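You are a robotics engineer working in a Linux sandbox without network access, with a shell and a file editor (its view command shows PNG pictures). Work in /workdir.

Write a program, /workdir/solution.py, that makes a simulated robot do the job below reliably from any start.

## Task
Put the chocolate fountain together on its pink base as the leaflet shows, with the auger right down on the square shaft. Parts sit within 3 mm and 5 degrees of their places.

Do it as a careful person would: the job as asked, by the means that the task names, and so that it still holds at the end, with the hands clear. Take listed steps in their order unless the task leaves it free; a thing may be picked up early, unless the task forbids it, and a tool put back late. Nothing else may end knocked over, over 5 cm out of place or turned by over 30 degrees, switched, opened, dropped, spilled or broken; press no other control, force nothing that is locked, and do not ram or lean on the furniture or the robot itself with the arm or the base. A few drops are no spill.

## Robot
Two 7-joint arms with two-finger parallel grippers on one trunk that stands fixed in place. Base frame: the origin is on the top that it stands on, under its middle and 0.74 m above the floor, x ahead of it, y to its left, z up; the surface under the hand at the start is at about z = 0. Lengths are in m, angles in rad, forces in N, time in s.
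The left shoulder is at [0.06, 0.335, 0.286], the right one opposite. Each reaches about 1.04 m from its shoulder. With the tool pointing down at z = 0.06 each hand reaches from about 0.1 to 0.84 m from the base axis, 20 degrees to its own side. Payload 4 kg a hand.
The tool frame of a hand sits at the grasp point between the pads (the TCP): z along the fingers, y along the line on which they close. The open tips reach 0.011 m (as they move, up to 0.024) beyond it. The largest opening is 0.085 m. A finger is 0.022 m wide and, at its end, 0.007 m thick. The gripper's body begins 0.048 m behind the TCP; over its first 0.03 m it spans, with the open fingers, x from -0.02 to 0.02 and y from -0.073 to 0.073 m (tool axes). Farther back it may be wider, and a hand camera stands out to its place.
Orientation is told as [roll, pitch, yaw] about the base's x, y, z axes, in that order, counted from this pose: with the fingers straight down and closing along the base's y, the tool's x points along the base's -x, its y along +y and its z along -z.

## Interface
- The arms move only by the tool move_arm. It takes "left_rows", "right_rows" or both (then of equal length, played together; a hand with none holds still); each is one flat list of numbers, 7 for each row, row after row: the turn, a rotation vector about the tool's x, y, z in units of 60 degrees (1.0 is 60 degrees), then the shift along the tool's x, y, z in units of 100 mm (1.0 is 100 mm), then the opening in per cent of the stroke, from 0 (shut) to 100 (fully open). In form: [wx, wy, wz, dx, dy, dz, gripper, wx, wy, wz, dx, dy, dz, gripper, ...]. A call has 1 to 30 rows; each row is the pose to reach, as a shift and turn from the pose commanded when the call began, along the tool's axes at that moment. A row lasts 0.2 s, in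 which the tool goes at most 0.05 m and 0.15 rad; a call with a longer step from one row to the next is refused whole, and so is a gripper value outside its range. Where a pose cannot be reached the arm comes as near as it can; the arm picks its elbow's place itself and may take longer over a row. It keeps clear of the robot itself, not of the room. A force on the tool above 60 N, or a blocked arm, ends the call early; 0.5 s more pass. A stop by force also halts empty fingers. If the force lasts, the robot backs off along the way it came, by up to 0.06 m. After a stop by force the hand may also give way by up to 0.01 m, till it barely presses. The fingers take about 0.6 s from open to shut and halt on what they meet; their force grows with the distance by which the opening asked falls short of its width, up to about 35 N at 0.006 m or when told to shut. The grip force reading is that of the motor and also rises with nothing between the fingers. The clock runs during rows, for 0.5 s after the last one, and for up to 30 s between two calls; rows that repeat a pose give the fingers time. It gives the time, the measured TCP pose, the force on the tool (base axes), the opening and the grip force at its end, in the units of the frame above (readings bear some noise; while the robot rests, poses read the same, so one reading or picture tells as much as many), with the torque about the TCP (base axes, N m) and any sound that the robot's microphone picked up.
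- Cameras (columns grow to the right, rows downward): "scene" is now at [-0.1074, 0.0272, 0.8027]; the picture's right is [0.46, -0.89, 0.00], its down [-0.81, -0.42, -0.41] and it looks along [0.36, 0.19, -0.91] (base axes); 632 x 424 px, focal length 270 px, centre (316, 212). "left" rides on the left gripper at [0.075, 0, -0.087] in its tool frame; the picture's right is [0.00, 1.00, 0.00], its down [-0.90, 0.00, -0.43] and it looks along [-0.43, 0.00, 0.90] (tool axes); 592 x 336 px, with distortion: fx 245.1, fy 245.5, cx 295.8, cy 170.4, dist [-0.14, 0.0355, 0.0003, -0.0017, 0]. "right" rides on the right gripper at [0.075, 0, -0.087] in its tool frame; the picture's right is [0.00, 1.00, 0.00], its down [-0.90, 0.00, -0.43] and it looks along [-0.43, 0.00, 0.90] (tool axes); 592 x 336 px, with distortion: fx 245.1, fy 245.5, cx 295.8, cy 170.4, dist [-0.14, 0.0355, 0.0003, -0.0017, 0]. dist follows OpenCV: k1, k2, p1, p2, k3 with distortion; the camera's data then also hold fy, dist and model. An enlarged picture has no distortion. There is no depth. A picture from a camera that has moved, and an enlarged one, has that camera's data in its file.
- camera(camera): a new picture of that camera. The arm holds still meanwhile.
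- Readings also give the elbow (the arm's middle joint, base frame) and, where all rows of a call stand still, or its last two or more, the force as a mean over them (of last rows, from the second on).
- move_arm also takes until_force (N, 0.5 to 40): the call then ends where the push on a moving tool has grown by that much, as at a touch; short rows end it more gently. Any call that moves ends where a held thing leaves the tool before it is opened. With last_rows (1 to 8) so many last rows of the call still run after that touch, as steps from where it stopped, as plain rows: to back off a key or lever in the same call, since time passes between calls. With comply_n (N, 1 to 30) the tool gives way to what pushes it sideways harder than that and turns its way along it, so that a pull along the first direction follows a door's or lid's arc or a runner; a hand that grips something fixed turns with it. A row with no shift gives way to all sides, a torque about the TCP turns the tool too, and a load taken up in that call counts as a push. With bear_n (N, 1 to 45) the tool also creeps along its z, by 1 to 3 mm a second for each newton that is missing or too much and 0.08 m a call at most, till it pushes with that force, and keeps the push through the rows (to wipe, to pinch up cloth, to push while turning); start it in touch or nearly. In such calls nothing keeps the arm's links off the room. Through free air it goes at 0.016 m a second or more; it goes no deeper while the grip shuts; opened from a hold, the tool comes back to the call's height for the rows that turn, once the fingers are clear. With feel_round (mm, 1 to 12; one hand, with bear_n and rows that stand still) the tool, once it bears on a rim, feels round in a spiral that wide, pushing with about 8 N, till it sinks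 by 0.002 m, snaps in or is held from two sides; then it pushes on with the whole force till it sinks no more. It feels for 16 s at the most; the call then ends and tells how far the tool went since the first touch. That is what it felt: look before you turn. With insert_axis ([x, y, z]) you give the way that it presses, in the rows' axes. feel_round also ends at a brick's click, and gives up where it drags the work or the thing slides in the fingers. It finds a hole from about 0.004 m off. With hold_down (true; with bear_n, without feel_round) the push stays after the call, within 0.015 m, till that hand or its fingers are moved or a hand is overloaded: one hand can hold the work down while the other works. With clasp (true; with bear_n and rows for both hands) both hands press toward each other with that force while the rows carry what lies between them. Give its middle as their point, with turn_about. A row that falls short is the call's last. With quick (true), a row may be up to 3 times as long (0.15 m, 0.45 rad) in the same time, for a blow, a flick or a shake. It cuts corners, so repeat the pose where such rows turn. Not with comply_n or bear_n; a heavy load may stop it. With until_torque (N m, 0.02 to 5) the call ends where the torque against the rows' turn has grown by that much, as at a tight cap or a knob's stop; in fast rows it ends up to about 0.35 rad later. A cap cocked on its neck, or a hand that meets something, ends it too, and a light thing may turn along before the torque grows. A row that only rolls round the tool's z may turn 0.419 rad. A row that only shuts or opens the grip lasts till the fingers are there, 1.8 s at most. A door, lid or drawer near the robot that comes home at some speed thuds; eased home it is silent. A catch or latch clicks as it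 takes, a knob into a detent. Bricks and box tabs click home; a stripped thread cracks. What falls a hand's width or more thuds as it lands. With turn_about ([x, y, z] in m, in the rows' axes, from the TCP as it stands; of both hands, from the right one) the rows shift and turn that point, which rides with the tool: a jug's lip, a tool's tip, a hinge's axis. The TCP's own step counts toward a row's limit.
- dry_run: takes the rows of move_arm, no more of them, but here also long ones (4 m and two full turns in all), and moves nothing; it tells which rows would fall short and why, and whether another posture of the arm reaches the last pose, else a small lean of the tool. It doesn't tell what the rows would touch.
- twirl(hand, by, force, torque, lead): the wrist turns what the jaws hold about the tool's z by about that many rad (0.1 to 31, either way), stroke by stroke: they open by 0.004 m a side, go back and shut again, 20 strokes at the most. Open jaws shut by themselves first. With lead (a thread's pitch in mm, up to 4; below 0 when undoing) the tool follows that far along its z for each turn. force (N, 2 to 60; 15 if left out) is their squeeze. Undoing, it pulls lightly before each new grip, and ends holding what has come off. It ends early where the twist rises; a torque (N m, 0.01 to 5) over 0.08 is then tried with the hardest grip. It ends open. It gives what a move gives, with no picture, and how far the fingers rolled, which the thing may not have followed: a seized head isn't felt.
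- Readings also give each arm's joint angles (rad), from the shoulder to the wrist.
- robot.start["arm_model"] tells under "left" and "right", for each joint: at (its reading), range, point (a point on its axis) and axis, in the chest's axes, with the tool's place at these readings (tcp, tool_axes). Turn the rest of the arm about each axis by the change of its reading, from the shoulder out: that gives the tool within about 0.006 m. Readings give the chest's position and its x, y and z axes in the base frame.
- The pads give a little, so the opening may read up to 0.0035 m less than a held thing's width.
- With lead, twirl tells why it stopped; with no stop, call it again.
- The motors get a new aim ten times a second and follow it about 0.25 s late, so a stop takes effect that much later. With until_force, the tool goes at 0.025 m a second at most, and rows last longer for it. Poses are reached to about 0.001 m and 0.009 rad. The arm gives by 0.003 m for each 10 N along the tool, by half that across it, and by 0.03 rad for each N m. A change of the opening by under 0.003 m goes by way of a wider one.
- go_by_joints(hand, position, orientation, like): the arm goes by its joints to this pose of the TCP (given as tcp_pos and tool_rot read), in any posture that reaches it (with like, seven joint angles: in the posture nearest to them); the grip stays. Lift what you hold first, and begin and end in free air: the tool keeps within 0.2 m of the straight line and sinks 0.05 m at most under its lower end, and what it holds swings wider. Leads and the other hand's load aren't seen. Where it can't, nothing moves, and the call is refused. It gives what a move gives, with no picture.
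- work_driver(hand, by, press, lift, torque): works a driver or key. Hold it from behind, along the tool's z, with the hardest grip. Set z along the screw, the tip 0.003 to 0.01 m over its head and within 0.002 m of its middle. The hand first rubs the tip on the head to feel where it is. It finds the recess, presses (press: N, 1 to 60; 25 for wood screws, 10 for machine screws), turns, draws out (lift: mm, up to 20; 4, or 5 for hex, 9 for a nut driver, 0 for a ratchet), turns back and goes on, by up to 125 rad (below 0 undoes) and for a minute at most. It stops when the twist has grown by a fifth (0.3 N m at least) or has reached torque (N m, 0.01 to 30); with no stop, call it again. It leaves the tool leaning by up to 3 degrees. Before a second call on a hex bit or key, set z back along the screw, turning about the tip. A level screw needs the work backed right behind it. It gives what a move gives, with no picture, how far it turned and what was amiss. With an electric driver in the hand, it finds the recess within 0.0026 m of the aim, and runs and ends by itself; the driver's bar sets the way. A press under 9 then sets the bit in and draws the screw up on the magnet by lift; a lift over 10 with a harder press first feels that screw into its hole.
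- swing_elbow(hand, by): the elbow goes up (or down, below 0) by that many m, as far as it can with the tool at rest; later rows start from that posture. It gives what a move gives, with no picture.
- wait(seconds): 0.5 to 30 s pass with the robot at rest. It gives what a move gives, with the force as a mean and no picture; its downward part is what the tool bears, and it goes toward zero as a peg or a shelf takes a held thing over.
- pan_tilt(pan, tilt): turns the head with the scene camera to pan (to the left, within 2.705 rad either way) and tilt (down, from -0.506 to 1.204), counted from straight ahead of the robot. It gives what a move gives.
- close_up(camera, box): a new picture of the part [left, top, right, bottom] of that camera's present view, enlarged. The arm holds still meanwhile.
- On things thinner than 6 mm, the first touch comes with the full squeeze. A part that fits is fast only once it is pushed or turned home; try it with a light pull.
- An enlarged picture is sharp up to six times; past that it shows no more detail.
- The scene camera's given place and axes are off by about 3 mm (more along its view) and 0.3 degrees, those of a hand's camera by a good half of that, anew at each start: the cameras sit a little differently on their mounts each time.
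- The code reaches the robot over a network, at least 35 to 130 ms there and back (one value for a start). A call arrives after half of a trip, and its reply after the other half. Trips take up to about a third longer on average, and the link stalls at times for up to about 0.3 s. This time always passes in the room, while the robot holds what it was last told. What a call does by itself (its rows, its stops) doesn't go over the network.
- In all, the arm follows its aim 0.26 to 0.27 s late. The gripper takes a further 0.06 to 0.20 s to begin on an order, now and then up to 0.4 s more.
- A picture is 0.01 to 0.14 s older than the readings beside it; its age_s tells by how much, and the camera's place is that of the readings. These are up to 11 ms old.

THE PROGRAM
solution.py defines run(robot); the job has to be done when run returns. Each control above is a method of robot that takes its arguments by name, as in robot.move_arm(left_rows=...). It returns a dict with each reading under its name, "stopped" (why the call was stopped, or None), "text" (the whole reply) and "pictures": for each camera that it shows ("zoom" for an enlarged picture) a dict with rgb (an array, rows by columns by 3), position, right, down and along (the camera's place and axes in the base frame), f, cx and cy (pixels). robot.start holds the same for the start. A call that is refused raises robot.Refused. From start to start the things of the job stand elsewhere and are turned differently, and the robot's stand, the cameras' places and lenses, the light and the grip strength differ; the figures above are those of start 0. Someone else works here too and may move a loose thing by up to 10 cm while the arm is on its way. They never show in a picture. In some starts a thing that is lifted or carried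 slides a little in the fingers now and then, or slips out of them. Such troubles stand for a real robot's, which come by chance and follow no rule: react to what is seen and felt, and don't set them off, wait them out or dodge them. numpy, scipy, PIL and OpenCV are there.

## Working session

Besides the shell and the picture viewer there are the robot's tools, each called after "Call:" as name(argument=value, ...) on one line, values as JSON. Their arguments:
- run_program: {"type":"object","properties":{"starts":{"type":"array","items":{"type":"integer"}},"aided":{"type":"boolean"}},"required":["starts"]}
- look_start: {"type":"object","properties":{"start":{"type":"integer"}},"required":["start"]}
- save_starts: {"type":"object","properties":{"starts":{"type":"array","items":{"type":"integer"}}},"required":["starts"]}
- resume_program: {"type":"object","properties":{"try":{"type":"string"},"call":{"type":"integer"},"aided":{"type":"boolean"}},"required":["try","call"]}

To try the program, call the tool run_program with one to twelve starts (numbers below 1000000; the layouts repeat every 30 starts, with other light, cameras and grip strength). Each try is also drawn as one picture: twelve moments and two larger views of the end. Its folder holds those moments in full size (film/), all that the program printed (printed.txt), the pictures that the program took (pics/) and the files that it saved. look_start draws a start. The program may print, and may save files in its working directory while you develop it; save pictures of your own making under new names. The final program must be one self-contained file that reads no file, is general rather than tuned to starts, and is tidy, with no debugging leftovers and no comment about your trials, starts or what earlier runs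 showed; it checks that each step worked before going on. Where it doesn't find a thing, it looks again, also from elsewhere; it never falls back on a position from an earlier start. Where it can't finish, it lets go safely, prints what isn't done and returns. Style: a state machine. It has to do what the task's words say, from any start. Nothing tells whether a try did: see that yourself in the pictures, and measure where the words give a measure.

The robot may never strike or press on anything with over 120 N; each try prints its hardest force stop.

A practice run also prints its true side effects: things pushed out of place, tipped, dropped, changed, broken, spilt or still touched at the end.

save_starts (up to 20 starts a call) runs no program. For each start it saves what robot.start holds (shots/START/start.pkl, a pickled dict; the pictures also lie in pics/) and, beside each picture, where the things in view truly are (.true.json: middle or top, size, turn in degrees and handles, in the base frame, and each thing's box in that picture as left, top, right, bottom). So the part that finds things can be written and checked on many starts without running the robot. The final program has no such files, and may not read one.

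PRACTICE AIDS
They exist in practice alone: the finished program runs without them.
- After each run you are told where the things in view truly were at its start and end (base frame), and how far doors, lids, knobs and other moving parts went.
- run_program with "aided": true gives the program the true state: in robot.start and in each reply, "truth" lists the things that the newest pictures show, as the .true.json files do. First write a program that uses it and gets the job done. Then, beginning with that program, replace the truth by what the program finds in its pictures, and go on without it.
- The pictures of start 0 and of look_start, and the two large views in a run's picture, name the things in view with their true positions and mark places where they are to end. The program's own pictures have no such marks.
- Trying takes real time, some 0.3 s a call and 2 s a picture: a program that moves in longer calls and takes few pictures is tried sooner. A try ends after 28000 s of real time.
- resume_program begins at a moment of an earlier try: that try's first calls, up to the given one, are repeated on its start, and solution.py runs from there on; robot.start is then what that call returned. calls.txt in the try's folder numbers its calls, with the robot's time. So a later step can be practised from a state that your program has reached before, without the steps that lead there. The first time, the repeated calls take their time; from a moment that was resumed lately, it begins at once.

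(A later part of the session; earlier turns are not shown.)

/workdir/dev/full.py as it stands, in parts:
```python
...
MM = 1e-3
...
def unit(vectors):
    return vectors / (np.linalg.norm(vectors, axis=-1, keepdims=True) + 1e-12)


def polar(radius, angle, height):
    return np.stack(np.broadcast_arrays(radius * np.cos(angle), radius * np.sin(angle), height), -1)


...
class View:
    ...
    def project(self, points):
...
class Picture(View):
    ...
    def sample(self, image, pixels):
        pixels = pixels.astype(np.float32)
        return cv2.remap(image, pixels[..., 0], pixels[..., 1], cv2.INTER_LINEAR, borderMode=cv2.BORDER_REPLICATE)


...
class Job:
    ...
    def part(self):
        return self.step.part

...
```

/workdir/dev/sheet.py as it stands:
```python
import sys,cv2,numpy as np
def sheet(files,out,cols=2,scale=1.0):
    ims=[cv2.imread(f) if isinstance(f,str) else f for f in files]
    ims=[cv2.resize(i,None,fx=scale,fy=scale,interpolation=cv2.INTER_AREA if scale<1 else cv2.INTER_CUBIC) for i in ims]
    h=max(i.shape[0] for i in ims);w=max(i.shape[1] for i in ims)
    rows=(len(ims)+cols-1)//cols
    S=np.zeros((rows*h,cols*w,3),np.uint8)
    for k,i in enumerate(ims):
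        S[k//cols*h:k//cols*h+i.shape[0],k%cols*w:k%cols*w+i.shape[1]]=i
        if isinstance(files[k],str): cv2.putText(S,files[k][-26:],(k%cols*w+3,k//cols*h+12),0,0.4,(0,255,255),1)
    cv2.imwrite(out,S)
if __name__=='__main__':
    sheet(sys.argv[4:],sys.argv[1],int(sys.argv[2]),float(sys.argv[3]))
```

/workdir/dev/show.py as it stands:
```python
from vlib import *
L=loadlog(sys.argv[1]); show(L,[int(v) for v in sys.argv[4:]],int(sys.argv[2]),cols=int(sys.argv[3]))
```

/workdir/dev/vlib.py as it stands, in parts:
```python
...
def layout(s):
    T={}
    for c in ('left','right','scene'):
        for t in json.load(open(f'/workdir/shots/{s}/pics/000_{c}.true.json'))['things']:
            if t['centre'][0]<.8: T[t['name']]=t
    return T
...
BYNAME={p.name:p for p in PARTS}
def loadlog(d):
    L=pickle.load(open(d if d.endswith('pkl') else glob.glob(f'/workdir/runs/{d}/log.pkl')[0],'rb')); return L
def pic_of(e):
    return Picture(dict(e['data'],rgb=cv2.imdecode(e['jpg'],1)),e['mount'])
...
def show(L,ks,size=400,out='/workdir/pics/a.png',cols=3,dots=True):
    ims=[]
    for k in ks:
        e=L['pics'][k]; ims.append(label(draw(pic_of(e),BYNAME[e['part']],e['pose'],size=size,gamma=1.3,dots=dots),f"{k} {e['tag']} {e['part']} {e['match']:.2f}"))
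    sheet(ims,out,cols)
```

```bash
cd /workdir; grep -v "TOUCH\b.*xx" runs/036_start109/log.txt | cut -c1-210 | head -120
```

```text
#1 t834 cpu1 find middle tier right
   [0] standing scene middle tier m0.36 c1.00 dz-3.0 [ 138.53 -197.73   -0.07] y-11 l0.0 T[143, -201, 16] z0 y-62 l180
   [1] standing scene middle tier NONE m0.33 c1.00 dz0.0 [ 139.26 -199.2    -2.96] y-35 l0.0 T[143, -201, 16] z0 y-62 l180
   [2] standing scene middle tier NONE m0.13 c1.00 dz0.0 [ 153.83 -226.62    1.42] y26 l0.0 T[143, -201, 16] z0 y-62 l180
   scan scene left: ['middle tier'] ['middle tier 1.36 [ 138.53 -197.73   15.93]', 'middle tier 0.76 [ 144.78 -204.3    16.  ]', 'middle tier 1.00 [ 143.52 -201.43   16.  ]']
   [3] standing right middle tier NONE m0.21 c1.00 dz0.0 [ 144.93 -207.96   -2.96] y-11 l0.0 T[143, -201, 16] z0 y-62 l180
   [4, 5, 6] rummage middle tier lead 1.00 [ 143.52 -201.43   16.  ] m0.45 c0.99 mid [ 143.22 -201.37   19.18] l176 T[143, -201, 16] z0 y-62 l180
   [7, 8, 9] rummage middle tier lead 1.00 [ 143.52 -201.43   16.  ] m0.45 c0.99 mid [ 144.98 -201.29   17.48] l174 T[143, -201, 16] z0 y-62 l180
   [10, 11, 12] rummage middle tier lead 1.00 [ 143.52 -201.43   16.  ] m0.45 c0.99 mid [ 143.28 -201.48   19.23] l176 T[143, -201, 16] z0 y-62 l180
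   [13] refit right middle tier m0.44 c0.99 dz0.0 [ 145.3  -200.1    37.63] y100 l179.0 T[143, -201, 16] z0 y-62 l180
#22 t899 cpu65 prepare middle tier right
   plan middle tier ASIDE at17 slack24 left cost 4.15 tilt 149
#23 t899 cpu77 approach middle tier left
   [14] refit left middle tier m0.55 c1.00 dz0.0 [ 146.94 -202.77   34.01] y-96 l178.8 T[143, -201, 16] z0 y-62 l180
   [15] refit left middle tier m0.50 c0.93 dz0.0 [ 146.26 -203.12   33.62] y-140 l178.9 T[143, -201, 16] z0 y-62 l180
#36 t935 cpu78 take middle tier left
   #37 move_arm left t937 F[-1.2 -0.6  4.3] M[-0.19  0.16 -0.03] o5.0 [ 145.83 -203.22   35.63] y-103 l178.8 
#37 t937 cpu78 remove middle tier left
   #38 move_arm left t942 F[-0.9  0.3 -1.1] M[ 0.02 -0.04  0.02] o4.4 [ 161.33 -153.37  134.  ] y-163 l178.6 
   [16] held left middle tier SLIDESEARCH m0.22 c0.76 dz0.0 [ 163.83 -151.21  130.68] y-163 l178.6 T[160, -153, 113] z91 y-58 l175
   #40 go_by_joints left t948 F[0.  0.7 0. ] M[-0.01  0.06  0.  ] o4.4 [ 162.21 -151.89  283.79] y-146 l178.4 
   #41 go_by_joints left t950 F[-0.1 -0.1 -0.7] M[ 0.   -0.01  0.  ] o4.4 [ 291.47 -112.94  238.08] y27 l155.5 
   #42 go_by_joints left t952 F[-0.5 -0.1 -0.9] M[ 0.    0.   -0.01] o4.4 [437.78 -71.6  261.53] y9 l133.3 
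   #43 go_by_joints left t955 F[ 0.7 -0.2 -0.1] M[-0.02  0.02  0.02] o4.4 [651.88  -4.04 518.28] y-27 l95.3 
   #44 go_by_joints left t958 F[-0.4  0.4 -0.6] M[0.   0.05 0.02] o4.4 [ 682.8  -196.97  380.08] y-34 l62.2 
   #45 go_by_joints left t960 F[-0.1 -0.3 -1. ] M[-0.01  0.01 -0.03] o4.4 [ 550.8  -380.33   89.86] y-50 l60.8 
   nominal [ 550.8  -380.33   89.86] y-50 l60.8 mid [ 562.03 -388.64   97.66] T[566, -391, 99] z51 y-125 l57 o4.4
#45 t960 cpu81 set_down middle tier left
   [17] held left middle tier SLIDESEARCH m0.12 c0.76 dz0.0 [ 552.65 -380.35   93.29] y-50 l60.8 T[566, -391, 100] z51 y-125 l57
   #47 move_arm left t962 F[ 0.  -0.6 -0.7] M[ 0.    0.07 -0.02] o4.4 [ 550.05 -380.73   56.54] y-49 l60.9 
   #48 move_arm left t967 F[ 0.1 -0.4  0.5] M[-0.03 -0.05  0.  ] o4.4 [ 550.48 -380.43   38.14] y-49 l60.7 ["stopped in row 19 (left hand): TOUCH"]
   #49 move_arm left t968 F[ 0.2  0.3 -1.3] M[-0.03  0.01  0.01] o30.0 [ 550.48 -380.33   38.04] y-49 l60.7 
   #50 move_arm left t971 F[-0.2  0.5  0.2] M[-0.01  0.04  0.02] o30.0 [ 477.74 -326.43   43.81] y-50 l61.2 
#50 t971 cpu82 review middle tier left
   !! MOVED stabiliser [0.416, -0.323, 0.017] -> [0.412, -0.32, 0.017] 0
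   [18] standing scene basin m0.89 c0.62 dz5.5 [300.55   8.23  56.56] y-116 l0.0 T[300, 9, 74] z56 y-114 l0
#58 t990 cpu84 find middle tier left
   [19] standing scene middle tier NONE m0.31 c1.00 dz0.0 [ 514.12 -389.81   -0.1 ] y57 l0.0 T[495, -377, 16] z0 y-126 l180
   [20] standing scene middle tier m0.40 c1.00 dz-1.6 [ 483.28 -370.29   -0.05] y18 l0.0 T[495, -377, 16] z0 y-126 l180
   scan scene left: ['middle tier'] ['middle tier 1.40 [ 483.28 -370.29   15.95]', 'middle tier 1.09 [ 495.83 -378.42   16.  ]']
   [21] standing right middle tier NONE m0.22 c1.00 dz0.0 [ 498.71 -372.88   -3.11] y18 l0.0 T[495, -377, 16] z0 y-126 l180
   [22, 23, 24] rummage middle tier lead 1.09 [ 495.83 -378.42   16.  ] m0.43 c0.99 mid [ 494.78 -378.62   18.11] l177 T[495, -377, 16] z0 y-126 l180
   [25, 26, 27] rummage middle tier lead 1.09 [ 495.83 -378.42   16.  ] m0.40 c0.99 mid [ 496.09 -378.41   18.36] l177 T[495, -377, 16] z0 y-126 l180
   [28, 29, 30] rummage middle tier lead 1.09 [ 495.83 -378.42   16.  ] m0.43 c0.99 mid [ 494.8  -378.57   18.21] l176 T[495, -377, 16] z0 y-126 l180
   [31] refit right middle tier m0.41 c1.00 dz0.0 [ 495.84 -376.55   35.16] y-35 l178.4 T[495, -377, 16] z0 y-126 l180
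#77 t1053 cpu160 prepare middle tier left
   plan middle tier ASIDE at17 slack24 right cost 4.39 tilt 149
#78 t1053 cpu171 approach middle tier right
   [32] refit right middle tier m0.48 c0.99 dz0.0 [ 497.01 -373.42   35.97] y-121 l179.9 T[495, -377, 16] z0 y-126 l180
   [33] refit right middle tier m0.50 c0.93 dz0.0 [ 497.14 -374.07   35.07] y-152 l179.8 T[495, -377, 16] z0 y-126 l180
#86 t1076 cpu172 take middle tier right
   #87 move_arm right t1078 F[0.2 0.4 0.2] M[0.02 0.01 0.  ] o5.4 [ 497.07 -374.25   34.86] y159 l179.3 
#87 t1078 cpu172 remove middle tier right
   #88 move_arm right t1083 F[ 0.3 -0.3 -1. ] M[ 0.04  0.02 -0.04] o5.4 [ 495.84 -372.93  135.  ] y153 l179.7 
   [34] held right middle tier SLIDESEARCH m0.32 c0.78 dz0.0 [ 497.75 -373.53  138.35] y153 l179.7 T[496, -376, 118] z98 y-122 l176
   #90 !! REAL DROP middle tier remove [ 532.21 -265.94  401.8 ] y89 l131.3
#90 t1088 cpu175 recover middle tier right
#92 t1092 cpu175 review middle tier right
   [35] standing scene basin m0.89 c0.62 dz5.6 [300.55   8.23  56.56] y-116 l0.0 T[300, 9, 74] z56 y-114 l0
#96 t1096 cpu176 find middle tier right
   [36] standing scene middle tier NONE m0.31 c1.00 dz0.0 [ 532.36 -305.88   -1.45] y42 l0.0 T[511, -296, 16] z0 y-108 l180
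   [37] standing scene middle tier m0.41 c1.00 dz-0.1 [ 499.24 -290.21   -0.  ] y-120 l0.0 T[511, -296, 16] z0 y-108 l180
   scan scene left: ['middle tier'] ['middle tier 1.41 [ 499.24 -290.21   16.  ]', 'middle tier 1.01 [ 512.54 -296.36   16.  ]']
   [38] standing right middle tier NONE m0.32 c1.00 dz0.0 [ 511.29 -294.25   -2.89] y-120 l0.0 T[511, -296, 16] z0 y-108 l180
   [39, 40, 41] rummage middle tier lead 1.01 [ 512.54 -296.36   16.  ] m0.44 c0.99 mid [ 512.56 -295.78   18.14] l177 T[511, -296, 16] z0 y-108 l180
   [42, 43, 44] rummage middle tier lead 1.01 [ 512.54 -296.36   16.  ] m0.45 c0.99 mid [ 512.57 -295.78   18.13] l177 T[511, -296, 16] z0 y-108 l180
   [45, 46, 47] rummage middle tier lead 1.01 [ 512.54 -296.36   16.  ] m0.44 c0.99 mid [ 512.56 -295.78   18.14] l177 T[511, -296, 16] z0 y-108 l180
   [48] refit right middle tier m0.41 c1.00 dz0.0 [ 512.94 -294.34   33.93] y166 l178.0 T[511, -296, 16] z0 y-108 l180
#115 t1154 cpu232 prepare middle tier right
   plan middle tier ASIDE at17 slack24 right cost 4.16 tilt 149
#116 t1154 cpu280 approach middle tier right
   [49] refit right middle tier m0.58 c0.97 dz0.0 [ 515.39 -299.19   36.34] y-106 l179.6 T[511, -296, 16] z0 y-108 l180
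   [50] refit right middle tier m0.59 c0.93 dz0.0 [ 515.4  -298.87   35.36] y-116 l179.7 T[511, -296, 16] z0 y-108 l180
#124 t1197 cpu281 take middle tier right
   #125 move_arm right t1199 F[ 0.  -0.9  0.1] M[-0.04 -0.02 -0.02] o5.5 [ 515.54 -299.34   34.8 ] y-116 l179.7 
#125 t1199 cpu281 remove middle tier right
   #126 !! REAL DROP middle tier remove [ 514.44 -300.14  113.  ] y-116 l179.7
#126 t1203 cpu281 recover middle tier right
#128 t1206 cpu281 review middle tier right
   [51] standing scene basin m0.89 c0.62 dz5.6 [300.55   8.23  56.56] y-116 l0.0 T[300, 9, 74] z56 y-114 l0
#133 t1214 cpu284 find middle tier right
   [52] standing scene middle tier NONE m0.31 c1.00 dz0.0 [ 517.04 -306.46    1.39] y20 l0.0 T[498, -297, 16] z0 y-111 l180
   [53] standing scene middle tier m0.43 c1.00 dz-1.6 [ 486.91 -291.61   -0.05] y42 l0.0 T[498, -297, 16] z0 y-111 l180
   [54] standing scene middle tier NONE m0.13 c1.00 dz0.0 [ 512.68 -325.14   -0.04] y141 l0.0 T[498, -297, 16] z0 y-111 l180
   scan scene left: ['middle tier'] ['middle tier 1.43 [ 486.91 -291.61   15.95]', 'middle tier 1.01 [ 499.43 -297.2    16.  ]']
   [55] standing right middle tier NONE m0.24 c1.00 dz0.0 [ 501.51 -300.06   -0.03] y42 l0.0 T[498, -297, 16] z0 y-111 l180
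   [56, 57, 58] rummage middle tier lead 1.01 [ 499.43 -297.2    16.  ] m0.52 c0.99 mid [ 499.03 -297.65   15.13] l180 T[498, -297, 16] z0 y-111 l180
#152 t1254 cpu315 prepare middle tier right
   plan middle tier ASIDE at17 slack24 right cost 4.90 tilt 149
#153 t1254 cpu367 approach middle tier right
   [59] refit right middle tier m0.49 c0.99 dz0.0 [ 498.2  -297.87   31.26] y-107 l179.1 T[498, -297, 16] z0 y-111 l180
   [60] refit right middle tier m0.54 c0.93 dz0.0 [ 495.77 -299.84   34.94] y150 l179.7 T[498, -297, 16] z0 y-111 l180
#160 t1320 cpu367 take middle tier right
   #161 move_arm right t1322 F[-0.9  0.6 -0.5] M[-0.02  0.02  0.  ] o3.3 [ 495.64 -300.49   34.62] y179 l179.8 
#161 t1322 cpu367 remove middle tier right
   #162 !! REAL DROP middle tier remove [ 497.55 -300.66  118.67] y150 l179.7
#162 t1326 cpu367 recover middle tier right
#164 t1330 cpu367 review middle tier right
   [61] standing scene basin m0.89 c0.62 dz5.6 [300.55   8.23  56.56] y-116 l0.0 T[300, 9, 74] z56 y-114 l0
#169 t1341 cpu370 find middle tier right
   [62] standing scene middle tier NONE m0.28 c1.00 dz0.0 [ 532.48 -346.9    -1.38] y-109 l0.0 T[507, -329, 16] z0 y-91 l180
   [63] standing scene middle tier m0.43 c1.00 dz-1.6 [ 495.33 -322.86   -0.05] y-154 l0.0 T[507, -329, 16] z0 y-91 l180
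   scan scene left: ['middle tier'] ['middle tier 1.43 [ 495.33 -322.86   15.95]', 'middle tier 1.06 [ 508.88 -330.38   16.  ]']
   [64] standing right middle tier NONE m0.20 c1.00 dz0.0 [ 513.15 -331.53    1.56] y-154 l0.0 T[507, -329, 16] z0 y-91 l180
   [65, 66, 67] rummage middle tier lead 1.06 [ 508.88 -330.38   16.  ] m0.41 c0.99 mid [ 507.84 -329.03   19.03] l175 T[507, -329, 16] z0 y-91 l180
   [68, 69, 70] rummage middle tier lead 1.06 [ 508.88 -330.38   16.  ] m0.43 c0.99 mid [ 508.18 -329.58   19.44] l174 T[507, -329, 16] z0 y-91 l180
   [71, 72, 73] rummage middle tier lead 1.06 [ 508.88 -330.38   16.  ] m0.41 c0.99 mid [ 507.51 -328.53   18.94] l174 T[507, -329, 16] z0 y-91 l180
   [74] refit right middle tier m0.47 c1.00 dz0.0 [ 509.37 -327.67   36.47] y150 l176.8 T[507, -329, 16] z0 y-91 l180
#188 t1410 cpu437 prepare middle tier right
   plan middle tier ASIDE at17 slack24 right cost 5.72 tilt 149
#189 t1410 cpu448 approach middle tier right
   [75] refit right middle tier m0.57 c0.97 dz0.0 [ 511.69 -332.12   36.39] y19 l179.6 T[507, -329, 16] z0 y-91 l180
   [76] refit right middle tier m0.51 c0.93 dz0.0 [ 511.29 -332.06   35.28] y4 l179.7 T[507, -329, 16] z0 y-91 l180
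#200 t1445 cpu450 take middle tier right
   #201 move_arm right t1446 F[ 0.6  0.1 -0.3] M[ 0.   -0.01  0.02] o4.6 [ 511.29 -331.74   35.72] y12 l179.8 
#201 t1446 cpu450 remove middle tier right
   #202 move_arm right t1451 F[ 0.  -1.1  0.5] M[-0.02  0.02  0.02] o4.6 [ 512.13 -331.21  136.03] y42 l179.9 
   [77] held right middle tier SLIDESEARCH m0.37 c0.81 dz-1.5 [ 511.86 -331.88  136.12] y42 l179.9 T[508, -329, 117] z98 y-91 l177
   #204 go_by_joints right t1457 F[-0.6  0.1  0.2] M[-0.02  0.04  0.  ] o4.6 [ 512.18 -332.4   286.41] y-39 l179.7 
   #205 go_by_joints right t1459 F[ 0.5  0.1 -0.7] M[-0.05 -0.03  0.04] o4.6 [ 692.54 -209.66  454.68] y144 l122.7 
```

```bash
cd /workdir; grep -v "standing\|rummage\|scan" runs/036_start109/log.txt | cut -c1-190 | sed -n 88,190p; cd dev; python show.py 036_start109 520 3 13 14 15 16 17 50
```

```text
   #212 go_by_joints right t1478 F[-0.2 -0.2  0.6] M[-0.04  0.05  0.01] o3.0 [390.16 420.45 371.  ] y148 l65.4 
   #213 go_by_joints right t1481 F[-0.3  0.1 -0.4] M[-0.02  0.01 -0.01] o3.0 [389.65 419.47  91.27] y148 l65.7 
   nominal [389.65 419.47  91.27] y148 l65.7 mid [387.36 433.87  97.86] T[386, 438, 94] z27 y-17 l71 o3.0
#213 t1481 cpu455 set_down middle tier right
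   [78] held right middle tier SLIDESEARCH m0.25 c0.77 dz0.0 [387.39 417.57  90.89] y148 l65.7 T[386, 438, 94] z27 y-17 l71
   #215 move_arm right t1483 F[ 0.2 -0.1 -0.7] M[-0.04  0.    0.01] o3.0 [389.3  418.85  57.02] y148 l65.6 
   #216 move_arm right t1486 F[ 0.  -0.2  1.4] M[ 0.06 -0.02  0.  ] o3.0 [390.52 420.74  47.76] y148 l65.5 ["stopped in row 10 (right hand): TOUCH"]
   #217 move_arm right t1487 F[-0.1 -0.3  0.3] M[ 0.04 -0.01  0.01] o30.0 [390.5  420.65  47.62] y148 l65.6 
   #218 move_arm right t1490 F[-0.3  0.   0.5] M[-0.05 -0.02 -0.01] o30.0 [404.37 332.66  59.56] y148 l65.5 
#218 t1490 cpu455 review middle tier right
#224 t1505 cpu458 find middle tier right
   [92] refit left middle tier m0.64 c0.97 dz0.0 [352.28 368.42  31.36] y-133 l179.6 T[351, 369, 16] z0 y91 l180
#242 t1577 cpu511 prepare middle tier right
   plan middle tier ASIDE at17 slack24 right cost 4.69 tilt 149
#243 t1577 cpu520 approach middle tier right
   [93] refit right middle tier m0.51 c0.97 dz0.0 [351.05 366.69  34.08] y-49 l179.3 T[351, 369, 16] z0 y91 l180
   [94] refit right middle tier m0.48 c0.93 dz0.0 [350.77 367.    33.61] y-2 l179.2 T[351, 369, 16] z0 y91 l180
#255 t1609 cpu520 take middle tier right
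   #256 move_arm right t1611 F[-0.1  1.1  1.2] M[ 0.04 -0.02 -0.01] o5.5 [350.69 367.6   34.48] y-5 l179.1 
#256 t1611 cpu520 remove middle tier right
   #257 move_arm right t1617 F[-0.3 -0.2 -0.7] M[0.01 0.   0.02] o5.5 [407.49 300.   134.43] y-2 l179.2 
   [95] held right middle tier SLIDESEARCH m0.55 c0.80 dz1.6 [406.6  298.21 134.31] y-2 l179.2 T[408, 302, 116] z100 y91 l180
   #259 go_by_joints right t1625 F[-1.1 -0.5 -1. ] M[-0.03  0.04  0.01] o5.5 [304.86 481.3  176.33] y94 l94.5 
   #260 go_by_joints right t1628 F[ 0.6 -0.2 -0.2] M[ 0.   -0.01 -0.02] o5.5 [376.46 494.59 170.92] y93 l64.0 
   #261 go_by_joints right t1631 F[-1.2 -0.2  0.2] M[-0.04 -0.02  0.04] o5.5 [469.9  420.2   90.91] y82 l59.3 
   nominal [469.9  420.2   90.91] y82 l59.3 mid [479.52 430.04  99.08] T[481, 434, 97] z42 y28 l59 o5.5
#261 t1631 cpu522 set_down middle tier right
   [96] held right middle tier SLIDESEARCH m0.50 c0.75 dz0.3 [471.45 419.95  89.44] y82 l59.3 T[481, 433, 97] z42 y28 l59
   #263 move_arm right t1633 F[-0.2  0.8 -0.6] M[-0.02  0.03  0.  ] o5.5 [471.88 419.82  54.84] y82 l59.3 
   #264 move_arm right t1636 F[0.1 0.3 2. ] M[ 0.05 -0.05 -0.04] o5.5 [472.   420.21  41.99] y82 l59.2 ["stopped in row 14 (right hand): TOUCH"]
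   #265 move_arm right t1638 F[-0.4  0.4 -0.6] M[-0.03  0.    0.  ] o30.1 [471.8  419.81  41.79] y82 l59.2 
   #266 move_arm right t1640 F[ 0.3  0.2 -0.5] M[-0.01  0.05  0.01] o30.1 [408.27 355.75  43.09] y82 l59.2 
#266 t1640 cpu523 review middle tier right
#273 t1657 cpu525 find middle tier right
   [111] refit left middle tier m0.54 c1.00 dz0.0 [444.3  358.96  32.21] y-69 l178.1 T[444, 361, 16] z0 y172 l180
#293 t1734 cpu582 prepare middle tier right
   plan middle tier ASIDE at17 slack24 right cost 5.07 tilt 149
#294 t1734 cpu633 approach middle tier right
   [112] refit right middle tier m0.51 c0.96 dz0.0 [442.8  359.54  33.52] y-134 l178.6 T[444, 361, 16] z0 y172 l180
   [113] refit right middle tier m0.51 c0.93 dz0.0 [442.68 359.8   33.23] y-112 l178.8 T[444, 361, 16] z0 y172 l180
#304 t1783 cpu634 take middle tier right
   #305 move_arm right t1784 F[0.1 0.4 2.3] M[ 0.12 -0.19 -0.04] o5.5 [443.18 360.68  35.93] y-121 l178.4 
#305 t1784 cpu634 remove middle tier right
   #306 move_arm right t1789 F[ 0.   0.3 -1.1] M[-0.01  0.02  0.  ] o5.3 [443.09 359.74 132.25] y-104 l179.1 
   [114] held right middle tier SLIDESEARCH m0.33 c0.75 dz0.0 [439.29 359.66 128.92] y-104 l179.1 T[443, 361, 111] z91 y174 l176
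   #308 go_by_joints right t1795 F[0.5 0.  0.2] M[ 0.01  0.03 -0.02] o4.3 [515.5  212.18 498.67] y167 l158.5 
   #309 go_by_joints right t1798 F[-0.1 -0.5  0. ] M[0.   0.03 0.  ] o4.3 [445.35 -43.58 749.69] y142 l136.5 
   #310 go_by_joints right t1801 F[ 0.5 -0.2 -0.6] M[-0.01  0.   -0.03] o4.3 [545.93 218.88 477.44] y30 l93.6 
   #311 go_by_joints right t1804 F[ 0.  -0.7 -0.7] M[0.   0.   0.02] o4.3 [389.55 420.34  92.08] y17 l65.3 
   nominal [389.55 420.34  92.08] y17 l65.3 mid [401.11 429.15  98.76] T[405, 430, 97] z31 y-84 l67 o4.3
#311 t1804 cpu638 set_down middle tier right
   [115] held right middle tier SLIDESEARCH m0.37 c0.78 dz1.4 [392.06 416.96  90.24] y17 l65.3 T[405, 430, 97] z31 y-84 l67
   #313 move_arm right t1807 F[-0.1  0.3 -0.6] M[-0.02  0.03  0.01] o4.3 [392.76 416.36  56.64] y17 l65.3 
   #314 move_arm right t1810 F[0.8 0.  1.4] M[ 0.07 -0.05  0.04] o4.3 [392.38 417.49  43.58] y17 l65.2 ["stopped in row 15 (right hand): TOUCH"]
   #315 move_arm right t1812 F[ 0.6 -0.2 -0.2] M[ 0.   -0.02  0.02] o29.9 [392.38 417.39  43.38] y17 l65.2 
   #316 move_arm right t1814 F[-0.3  0.7 -0.7] M[0.01 0.   0.04] o29.9 [322.46 363.52  55.88] y17 l65.2 
#316 t1814 cpu639 review middle tier right
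#323 t1831 cpu641 find middle tier right
#339 t1869 cpu667 prepare middle tier right
   plan middle tier ASIDE at17 slack24 left cost 6.32 tilt 149
#340 t1869 cpu677 approach middle tier left
   [123] refit left middle tier m0.47 c0.99 dz0.0 [395.29 387.59  36.31] y72 l179.8 T[392, 392, 16] z0 y7 l180
   [124] refit left middle tier m0.54 c0.93 dz0.0 [395.4  388.07  35.51] y12 l179.7 T[392, 392, 16] z0 y7 l180
#347 t1907 cpu677 take middle tier left
   #348 move_arm left t1908 F[ 0.4 -0.3  0. ] M[-0.04 -0.02  0.03] o3.3 [395.19 388.08  36.46] y-19 l179.7 
#348 t1908 cpu677 remove middle tier left
   #349 move_arm left t1914 F[ 0.4  0.8 -0.1] M[-0.01  0.02 -0.02] o3.3 [337.59 324.58 135.76] y-19 l179.7 
   [125] held left middle tier SLIDESEARCH m0.29 c0.78 dz0.0 [337.56 327.68 138.19] y-19 l179.7 T[336, 329, 118] z98 y5 l175
   #351 go_by_joints left t1920 F[-0.3  0.4 -0.1] M[ 0.01  0.03 -0.01] o3.3 [573.79  29.88 429.08] y8 l117.3 
   #352 go_by_joints left t1924 F[-0.2 -0.4 -0.2] M[ 0.    0.02 -0.06] o3.3 [ 568.62 -294.68  302.13] y-22 l91.0 
   #353 go_by_joints left t1927 F[-0.2  0.  -1.3] M[ 0.01  0.02 -0.02] o3.3 [ 510.07 -440.11   97.45] y-26 l81.6 
   nominal [ 510.07 -440.11   97.45] y-26 l81.6 mid [ 518.44 -453.55   99.79] T[518, -455, 95] z47 y31 l87 o3.3
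#353 t1927 cpu680 set_down middle tier left
   [126] held left middle tier SLIDESEARCH m0.32 c0.77 dz0.0 [ 509.66 -436.51   96.62] y-26 l81.6 T[518, -456, 95] z47 y31 l87
   #355 move_arm left t1930 F[ 0.7  0.4 -1.1] M[ 0.01  0.01 -0.01] o3.3 [ 510.37 -440.11   62.55] y-26 l81.6 
   #356 move_arm left t1933 F[-0.3 -0.3  1. ] M[-0.04 -0.03  0.01] o3.3 [ 510.4  -440.05   50.26] y-26 l81.5 ["stopped in row 14 (left hand): TOUCH"]
   #357 move_arm left t1934 F[-0.8  0.6  0.3] M[ 0.    0.02 -0.01] o29.8 [ 510.27 -440.01   50.15] y-26 l81.6 
   #358 move_arm left t1936 F[-0.5  0.3 -0.3] M[ 0.   -0.01  0.  ] o29.8 [ 466.5  -370.25   84.76] y-26 l81.5 
#358 t1936 cpu681 review middle tier left
#363 t1948 cpu684 find middle tier left
   [140] refit right middle tier m0.47 c1.00 dz0.0 [ 557.72 -520.8    37.07] y13 l179.4 T[559, -522, 16] z0 y31 l180
#382 t2018 cpu737 prepare middle tier left
   plan middle tier ASIDE at17 slack24 right cost 5.15 tilt 149
#383 t2018 cpu772 approach middle tier right
   [141] refit right middle tier m0.53 c1.00 dz0.0 [ 563.35 -520.26   36.14] y-48 l179.8 T[559, -522, 16] z0 y31 l180
   [142] refit right middle tier m0.52 c0.93 dz0.0 [ 563.18 -521.28   35.16] y-96 l179.7 T[559, -522, 16] z0 y31 l180
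#391 t2069 cpu772 take middle tier right
   #392 move_arm right t2070 F[ 0.5  0.2 -0.3] M[ 0.   -0.01 -0.03] o3.9 [ 563.14 -521.17   35.08] y-100 l179.7 
#392 t2070 cpu772 remove middle tier right
   #393 move_arm right t2076 F[-0.8 -0.4 -0.7] M[ 0.02 -0.02  0.01] o3.7 [ 619.49 -471.04  133.63] y-70 l179.6 
   [143] held right middle tier SLIDESEARCH m0.47 c0.78 dz-1.4 [ 618.78 -472.04  133.71] y-70 l179.6 T[616, -472, 116] z98 y31 l178
   #395 go_by_joints right t2083 F[ 0.3  0.1 -0.5] M[ 0.04 -0.03  0.01] o3.7 [ 516.32 -369.52  387.48] y-127 l134.9 
   #396 go_by_joints right t2086 F[ 0.5  0.1 -0.9] M[0.   0.01 0.03] o3.7 [ 713.15 -237.61  521.79] y-175 l111.5 
   #397 go_by_joints right t2088 F[-0.3  0.2 -0.9] M[-0.02  0.02  0.01] o2.8 [762.82 -40.33 757.02] y179 l77.0 
   #398 go_by_joints right t2091 F[ 0.2 -0.3 -0.6] M[0.05 0.02 0.05] o2.8 [716.58 314.28 477.46] y-144 l62.0 
   #399 go_by_joints right t2094 F[-0.8  0.3 -2. ] M[0.02 0.03 0.04] o2.8 [529.88 400.52 151.2 ] y-145 l64.9 
   #400 go_by_joints right t2095 F[-0.5  0.  -1.3] M[0.   0.03 0.01] o2.8 [530.58 400.72  92.  ] y-145 l64.9 
   nominal [530.58 400.72  92.  ] y-145 l64.9 mid [542.76 408.56  98.79] T[544, 410, 96] z29 y-84 l71 o2.8
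#400 t2095 cpu777 set_down middle tier right
   [144] held right middle tier SLIDESEARCH m0.32 c0.79 dz0.0 [529.53 400.25  86.12] y-145 l64.9 T[544, 410, 95] z29 y-84 l71
   #402 move_arm right t2098 F[-0.2 -0.2 -0.4] M[-0.03  0.02  0.02] o2.8 [530.28 399.92  56.6 ] y-145 l64.9 
   #403 move_arm right t2101 F[-0.5 -0.1  1.5] M[ 0.05 -0.01  0.  ] o2.8 [530.47 400.29  46.32] y-144 l64.6 ["stopped in row 13 (right hand): TOUCH"]
   #404 move_arm right t2102 F[ 0.2 -0.4 -0.3] M[-0.02 -0.01 -0.01] o29.7 [530.6  398.74  46.29] y-145 l64.9 
```

View /workdir/pics/a.png

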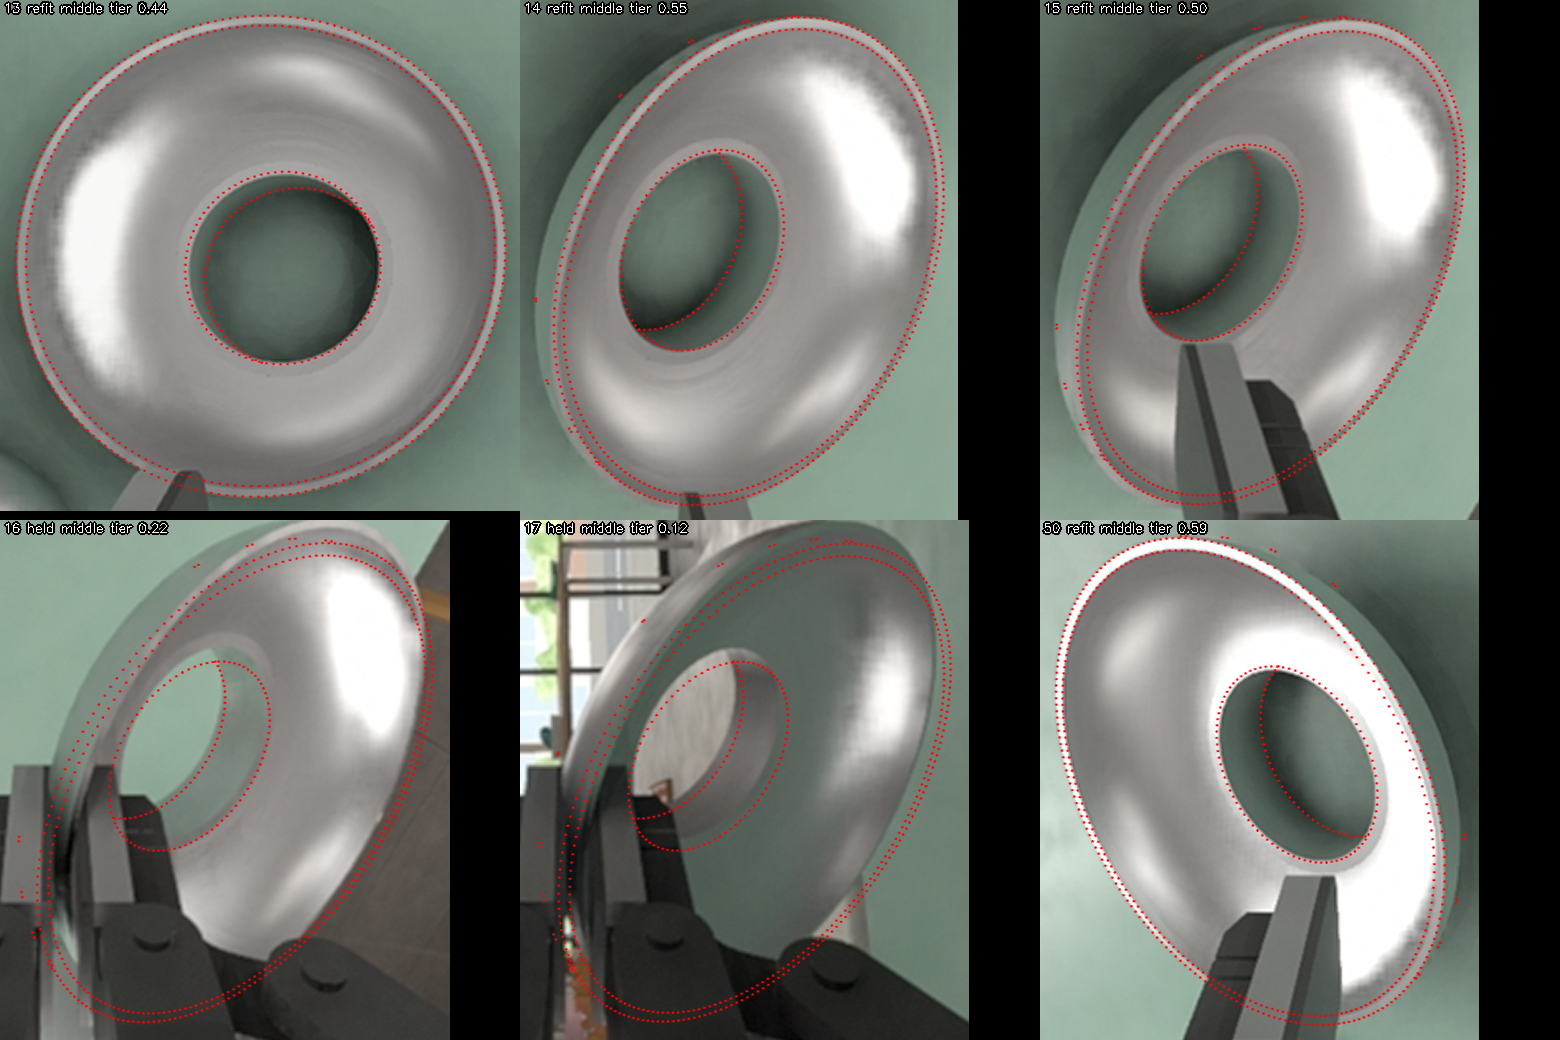

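```bash
cd /workdir/dev; cat > f3.py <<'E'
from vlib import *
L=loadlog('036_start109'); rs=np.arange(17,52,.1); acc=[]
for k,e in enumerate(L['pics']):
    t=e['truth']
    if e['tag'] in('rummage','refit') and t['tilt']==180:
        pic=pic_of(e); a=np.linspace(0,2*np.pi,180,endpoint=False)
        c=np.array(t['centre'])*(1,1,0); way=c-pic.eye; sl=np.degrees(np.arccos(-unit(way)[2]))
        best=None
        for dx in np.arange(-1.5,1.6,.25):
          for dy in np.arange(-1.5,1.6,.25):
            P=polar(rs[None,260:]*MM,a[::4,None],.032)+c+(dx*MM,dy*MM,0); v=pic.sample(pic.tones,pic.project(P)); g=np.linalg.norm(np.diff(v,axis=1),axis=-1).mean(0)
            if best is None or g.max()>best[0]: best=(g.max(),g,dx,dy)
        g=best[1]; pk=[(round(rs[260+i]+.05,1),round(float(g[i]*100),1)) for i in range(1,len(g)-1) if g[i]>g[i-1] and g[i]>=g[i+1] and g[i]>.35*g.max()]
        print(k,f'slant {sl:.0f} d{np.linalg.norm(way):.2f}',best[2:],[(float(a),b) for a,b in pk])
        if k>60: break
E
python f3.py | sed 's/np.float64//g' | head -30
```

```text
4 slant 15 d0.22 ((1.25), (-1.5)) [(48.3, 8.9)]
5 slant 35 d0.26 ((1.0), (-0.5)) [(47.6, 5.4), (49.1, 5.8)]
6 slant 18 d0.25 ((1.25), (-0.75)) [(47.6, 3.6), (49.2, 5.3)]
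7 slant 15 d0.22 ((1.25), (-1.5)) [(48.3, 8.9)]
8 slant 35 d0.26 ((1.0), (-0.5)) [(47.6, 5.4), (49.1, 5.8)]
9 slant 18 d0.25 ((1.25), (-0.75)) [(47.6, 3.6), (49.2, 5.3)]
10 slant 15 d0.22 ((1.25), (-1.5)) [(48.3, 8.9)]
11 slant 35 d0.26 ((1.0), (-0.5)) [(47.6, 5.4), (49.1, 5.8)]
12 slant 18 d0.25 ((1.25), (-0.75)) [(47.6, 3.6), (49.2, 5.3)]
13 slant 16 d0.23 ((1.25), (-0.75)) [(47.5, 7.3), (49.1, 8.8)]
14 slant 42 d0.25 ((1.5), (-1.0)) [(47.5, 4.3), (49.2, 5.1)]
15 slant 46 d0.20 ((1.0), (-1.0)) [(47.5, 3.8), (49.2, 4.0)]
22 slant 22 d0.21 ((0.75), (-1.0)) [(47.3, 6.2), (49.0, 7.8)]
23 slant 25 d0.22 ((0.0), (-0.75)) [(47.4, 1.9), (49.2, 3.9)]
24 slant 19 d0.22 ((0.5), (-1.5)) [(47.3, 3.6), (48.4, 7.8), (49.9, 3.1)]
25 slant 22 d0.21 ((0.75), (-1.0)) [(47.3, 6.2), (49.0, 7.8)]
26 slant 25 d0.22 ((0.0), (-0.75)) [(47.4, 1.9), (49.2, 3.9)]
27 slant 19 d0.22 ((0.5), (-1.5)) [(47.3, 3.6), (48.4, 7.8), (49.9, 3.1)]
28 slant 22 d0.21 ((0.75), (-1.0)) [(47.3, 6.2), (49.0, 7.8)]
29 slant 25 d0.22 ((0.0), (-0.75)) [(47.4, 1.9), (49.2, 3.9)]
30 slant 19 d0.22 ((0.5), (-1.5)) [(47.3, 3.6), (48.4, 7.8), (49.9, 3.1)]
31 slant 22 d0.23 ((0.0), (-0.5)) [(47.4, 3.3), (49.1, 4.3)]
32 slant 41 d0.24 ((0.75), (-0.25)) [(47.2, 4.1), (48.9, 3.9)]
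33 slant 44 d0.20 ((0.5), (-0.5)) [(47.2, 4.4), (48.9, 4.0)]
39 slant 11 d0.22 ((0.75), (-0.75)) [(48.3, 4.4), (49.7, 2.3)]
40 slant 25 d0.22 ((1.0), (0.0)) [(47.4, 4.8), (49.0, 6.4)]
41 slant 21 d0.23 ((0.5), (0.0)) [(47.5, 7.3), (49.2, 9.1)]
42 slant 11 d0.22 ((0.75), (-0.75)) [(48.3, 4.4), (49.7, 2.3)]
43 slant 25 d0.22 ((1.0), (0.0)) [(47.4, 4.8), (49.0, 6.4)]
44 slant 21 d0.23 ((0.5), (0.0)) [(47.5, 7.3), (49.2, 9.1)]
```

```bash
cd /workdir/dev; python - <<'E'
from vlib import *
T=layout(0)
for n,t in T.items(): print(n,t.get('size'),t['centre'])
L=loadlog('034_start95'); rs=np.arange(30,62,.1)
for k,e in enumerate(L['pics']):
    t=e['truth']
    if e['tag']=='standing' and 'tier' in e['part'] and e['state']=='approach':
        pic=pic_of(e); a=np.linspace(0,2*np.pi,180,endpoint=False); part=BYNAME[e['part']]
        c=e['pose'][:3,3]; way=c-pic.eye; sl=np.degrees(np.arccos(-unit(way)[2])); h=np.arctan2(-way[1],-way[0])
        aa=h+np.linspace(-1.5,1.5,60); rs=np.arange(-5,5,.1)+part.radius*1000
        P=polar(rs[None]*MM,aa[:,None],0)+c; v=pic.sample(pic.tones,pic.project(P)); g=np.linalg.norm(np.diff(v,axis=1),axis=-1).mean(0)
        print(k,e['part'],f"m{e['match']:.2f} slant {sl:.0f}",[(round(float(rs[i]+.05),1),round(float(g[i]*100),1)) for i in range(1,len(g)-1) if g[i]>g[i-1] and g[i]>=g[i+1] and g[i]>.3*g.max()])
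ks=[k for k,e in enumerate(L['pics']) if e['tag']=='standing' and 'tier' in e['part'] and e['state']=='approach']
show(L,ks[:6],520)
E
```

```text
fountain base [0.14, 0.14, 0.084] [0.147, 0.201, 0.042]
fountain basin [0.164, 0.164, 0.036] [0.224, 0.433, 0.018]
fountain auger [0.026, 0.026, 0.166] [0.376, 0.555, 0.083]
fountain tower [0.049, 0.049, 0.155] [0.307, 0.249, 0.078]
large fountain tier [0.116, 0.116, 0.035] [0.26, 0.042, 0.018]
middle fountain tier [0.095, 0.095, 0.032] [0.295, -0.145, 0.016]
small fountain tier [0.073, 0.073, 0.029] [0.114, -0.229, 0.015]
fountain crown [0.054, 0.054, 0.028] [0.175, 0.661, 0.014]
auger stabiliser [0.043, 0.038, 0.033] [0.351, 0.171, 0.017]
leaflet [0.42, 0.193, 0.265] [0.599, 0.272, 0.133]
94 large tier m0.76 slant 29 [(55.0, 1.5), (60.1, 4.5)]
95 large tier m0.75 slant 21 [(60.2, 5.6)]
101 large tier m0.79 slant 34 [(54.6, 1.6), (58.8, 2.5), (59.0, 2.5), (60.0, 3.3)]
102 large tier m0.66 slant 25 [(55.0, 2.0), (55.2, 2.0), (60.1, 5.5)]
109 middle tier m0.80 slant 21 [(42.8, 1.0), (44.6, 1.7), (45.4, 1.4), (46.2, 1.6), (47.2, 2.6), (47.5, 2.7), (47.7, 2.7), (48.2, 2.7), (48.8, 2.4), (49.1, 2.8), (50.3, 1.3), (50.7, 1.2), (51.4, 1.0), (52.0, 1.0)]
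110 middle tier m0.81 slant 15 [(45.8, 1.7), (46.0, 1.7), (47.9, 2.2), (48.2, 2.3), (49.1, 5.2)]
116 small tier m0.77 slant 18 [(32.7, 1.7), (33.0, 1.7), (37.1, 2.7), (37.6, 2.4), (38.1, 3.9)]
117 small tier m0.69 slant 11 [(33.3, 2.0), (37.5, 6.1)]
```

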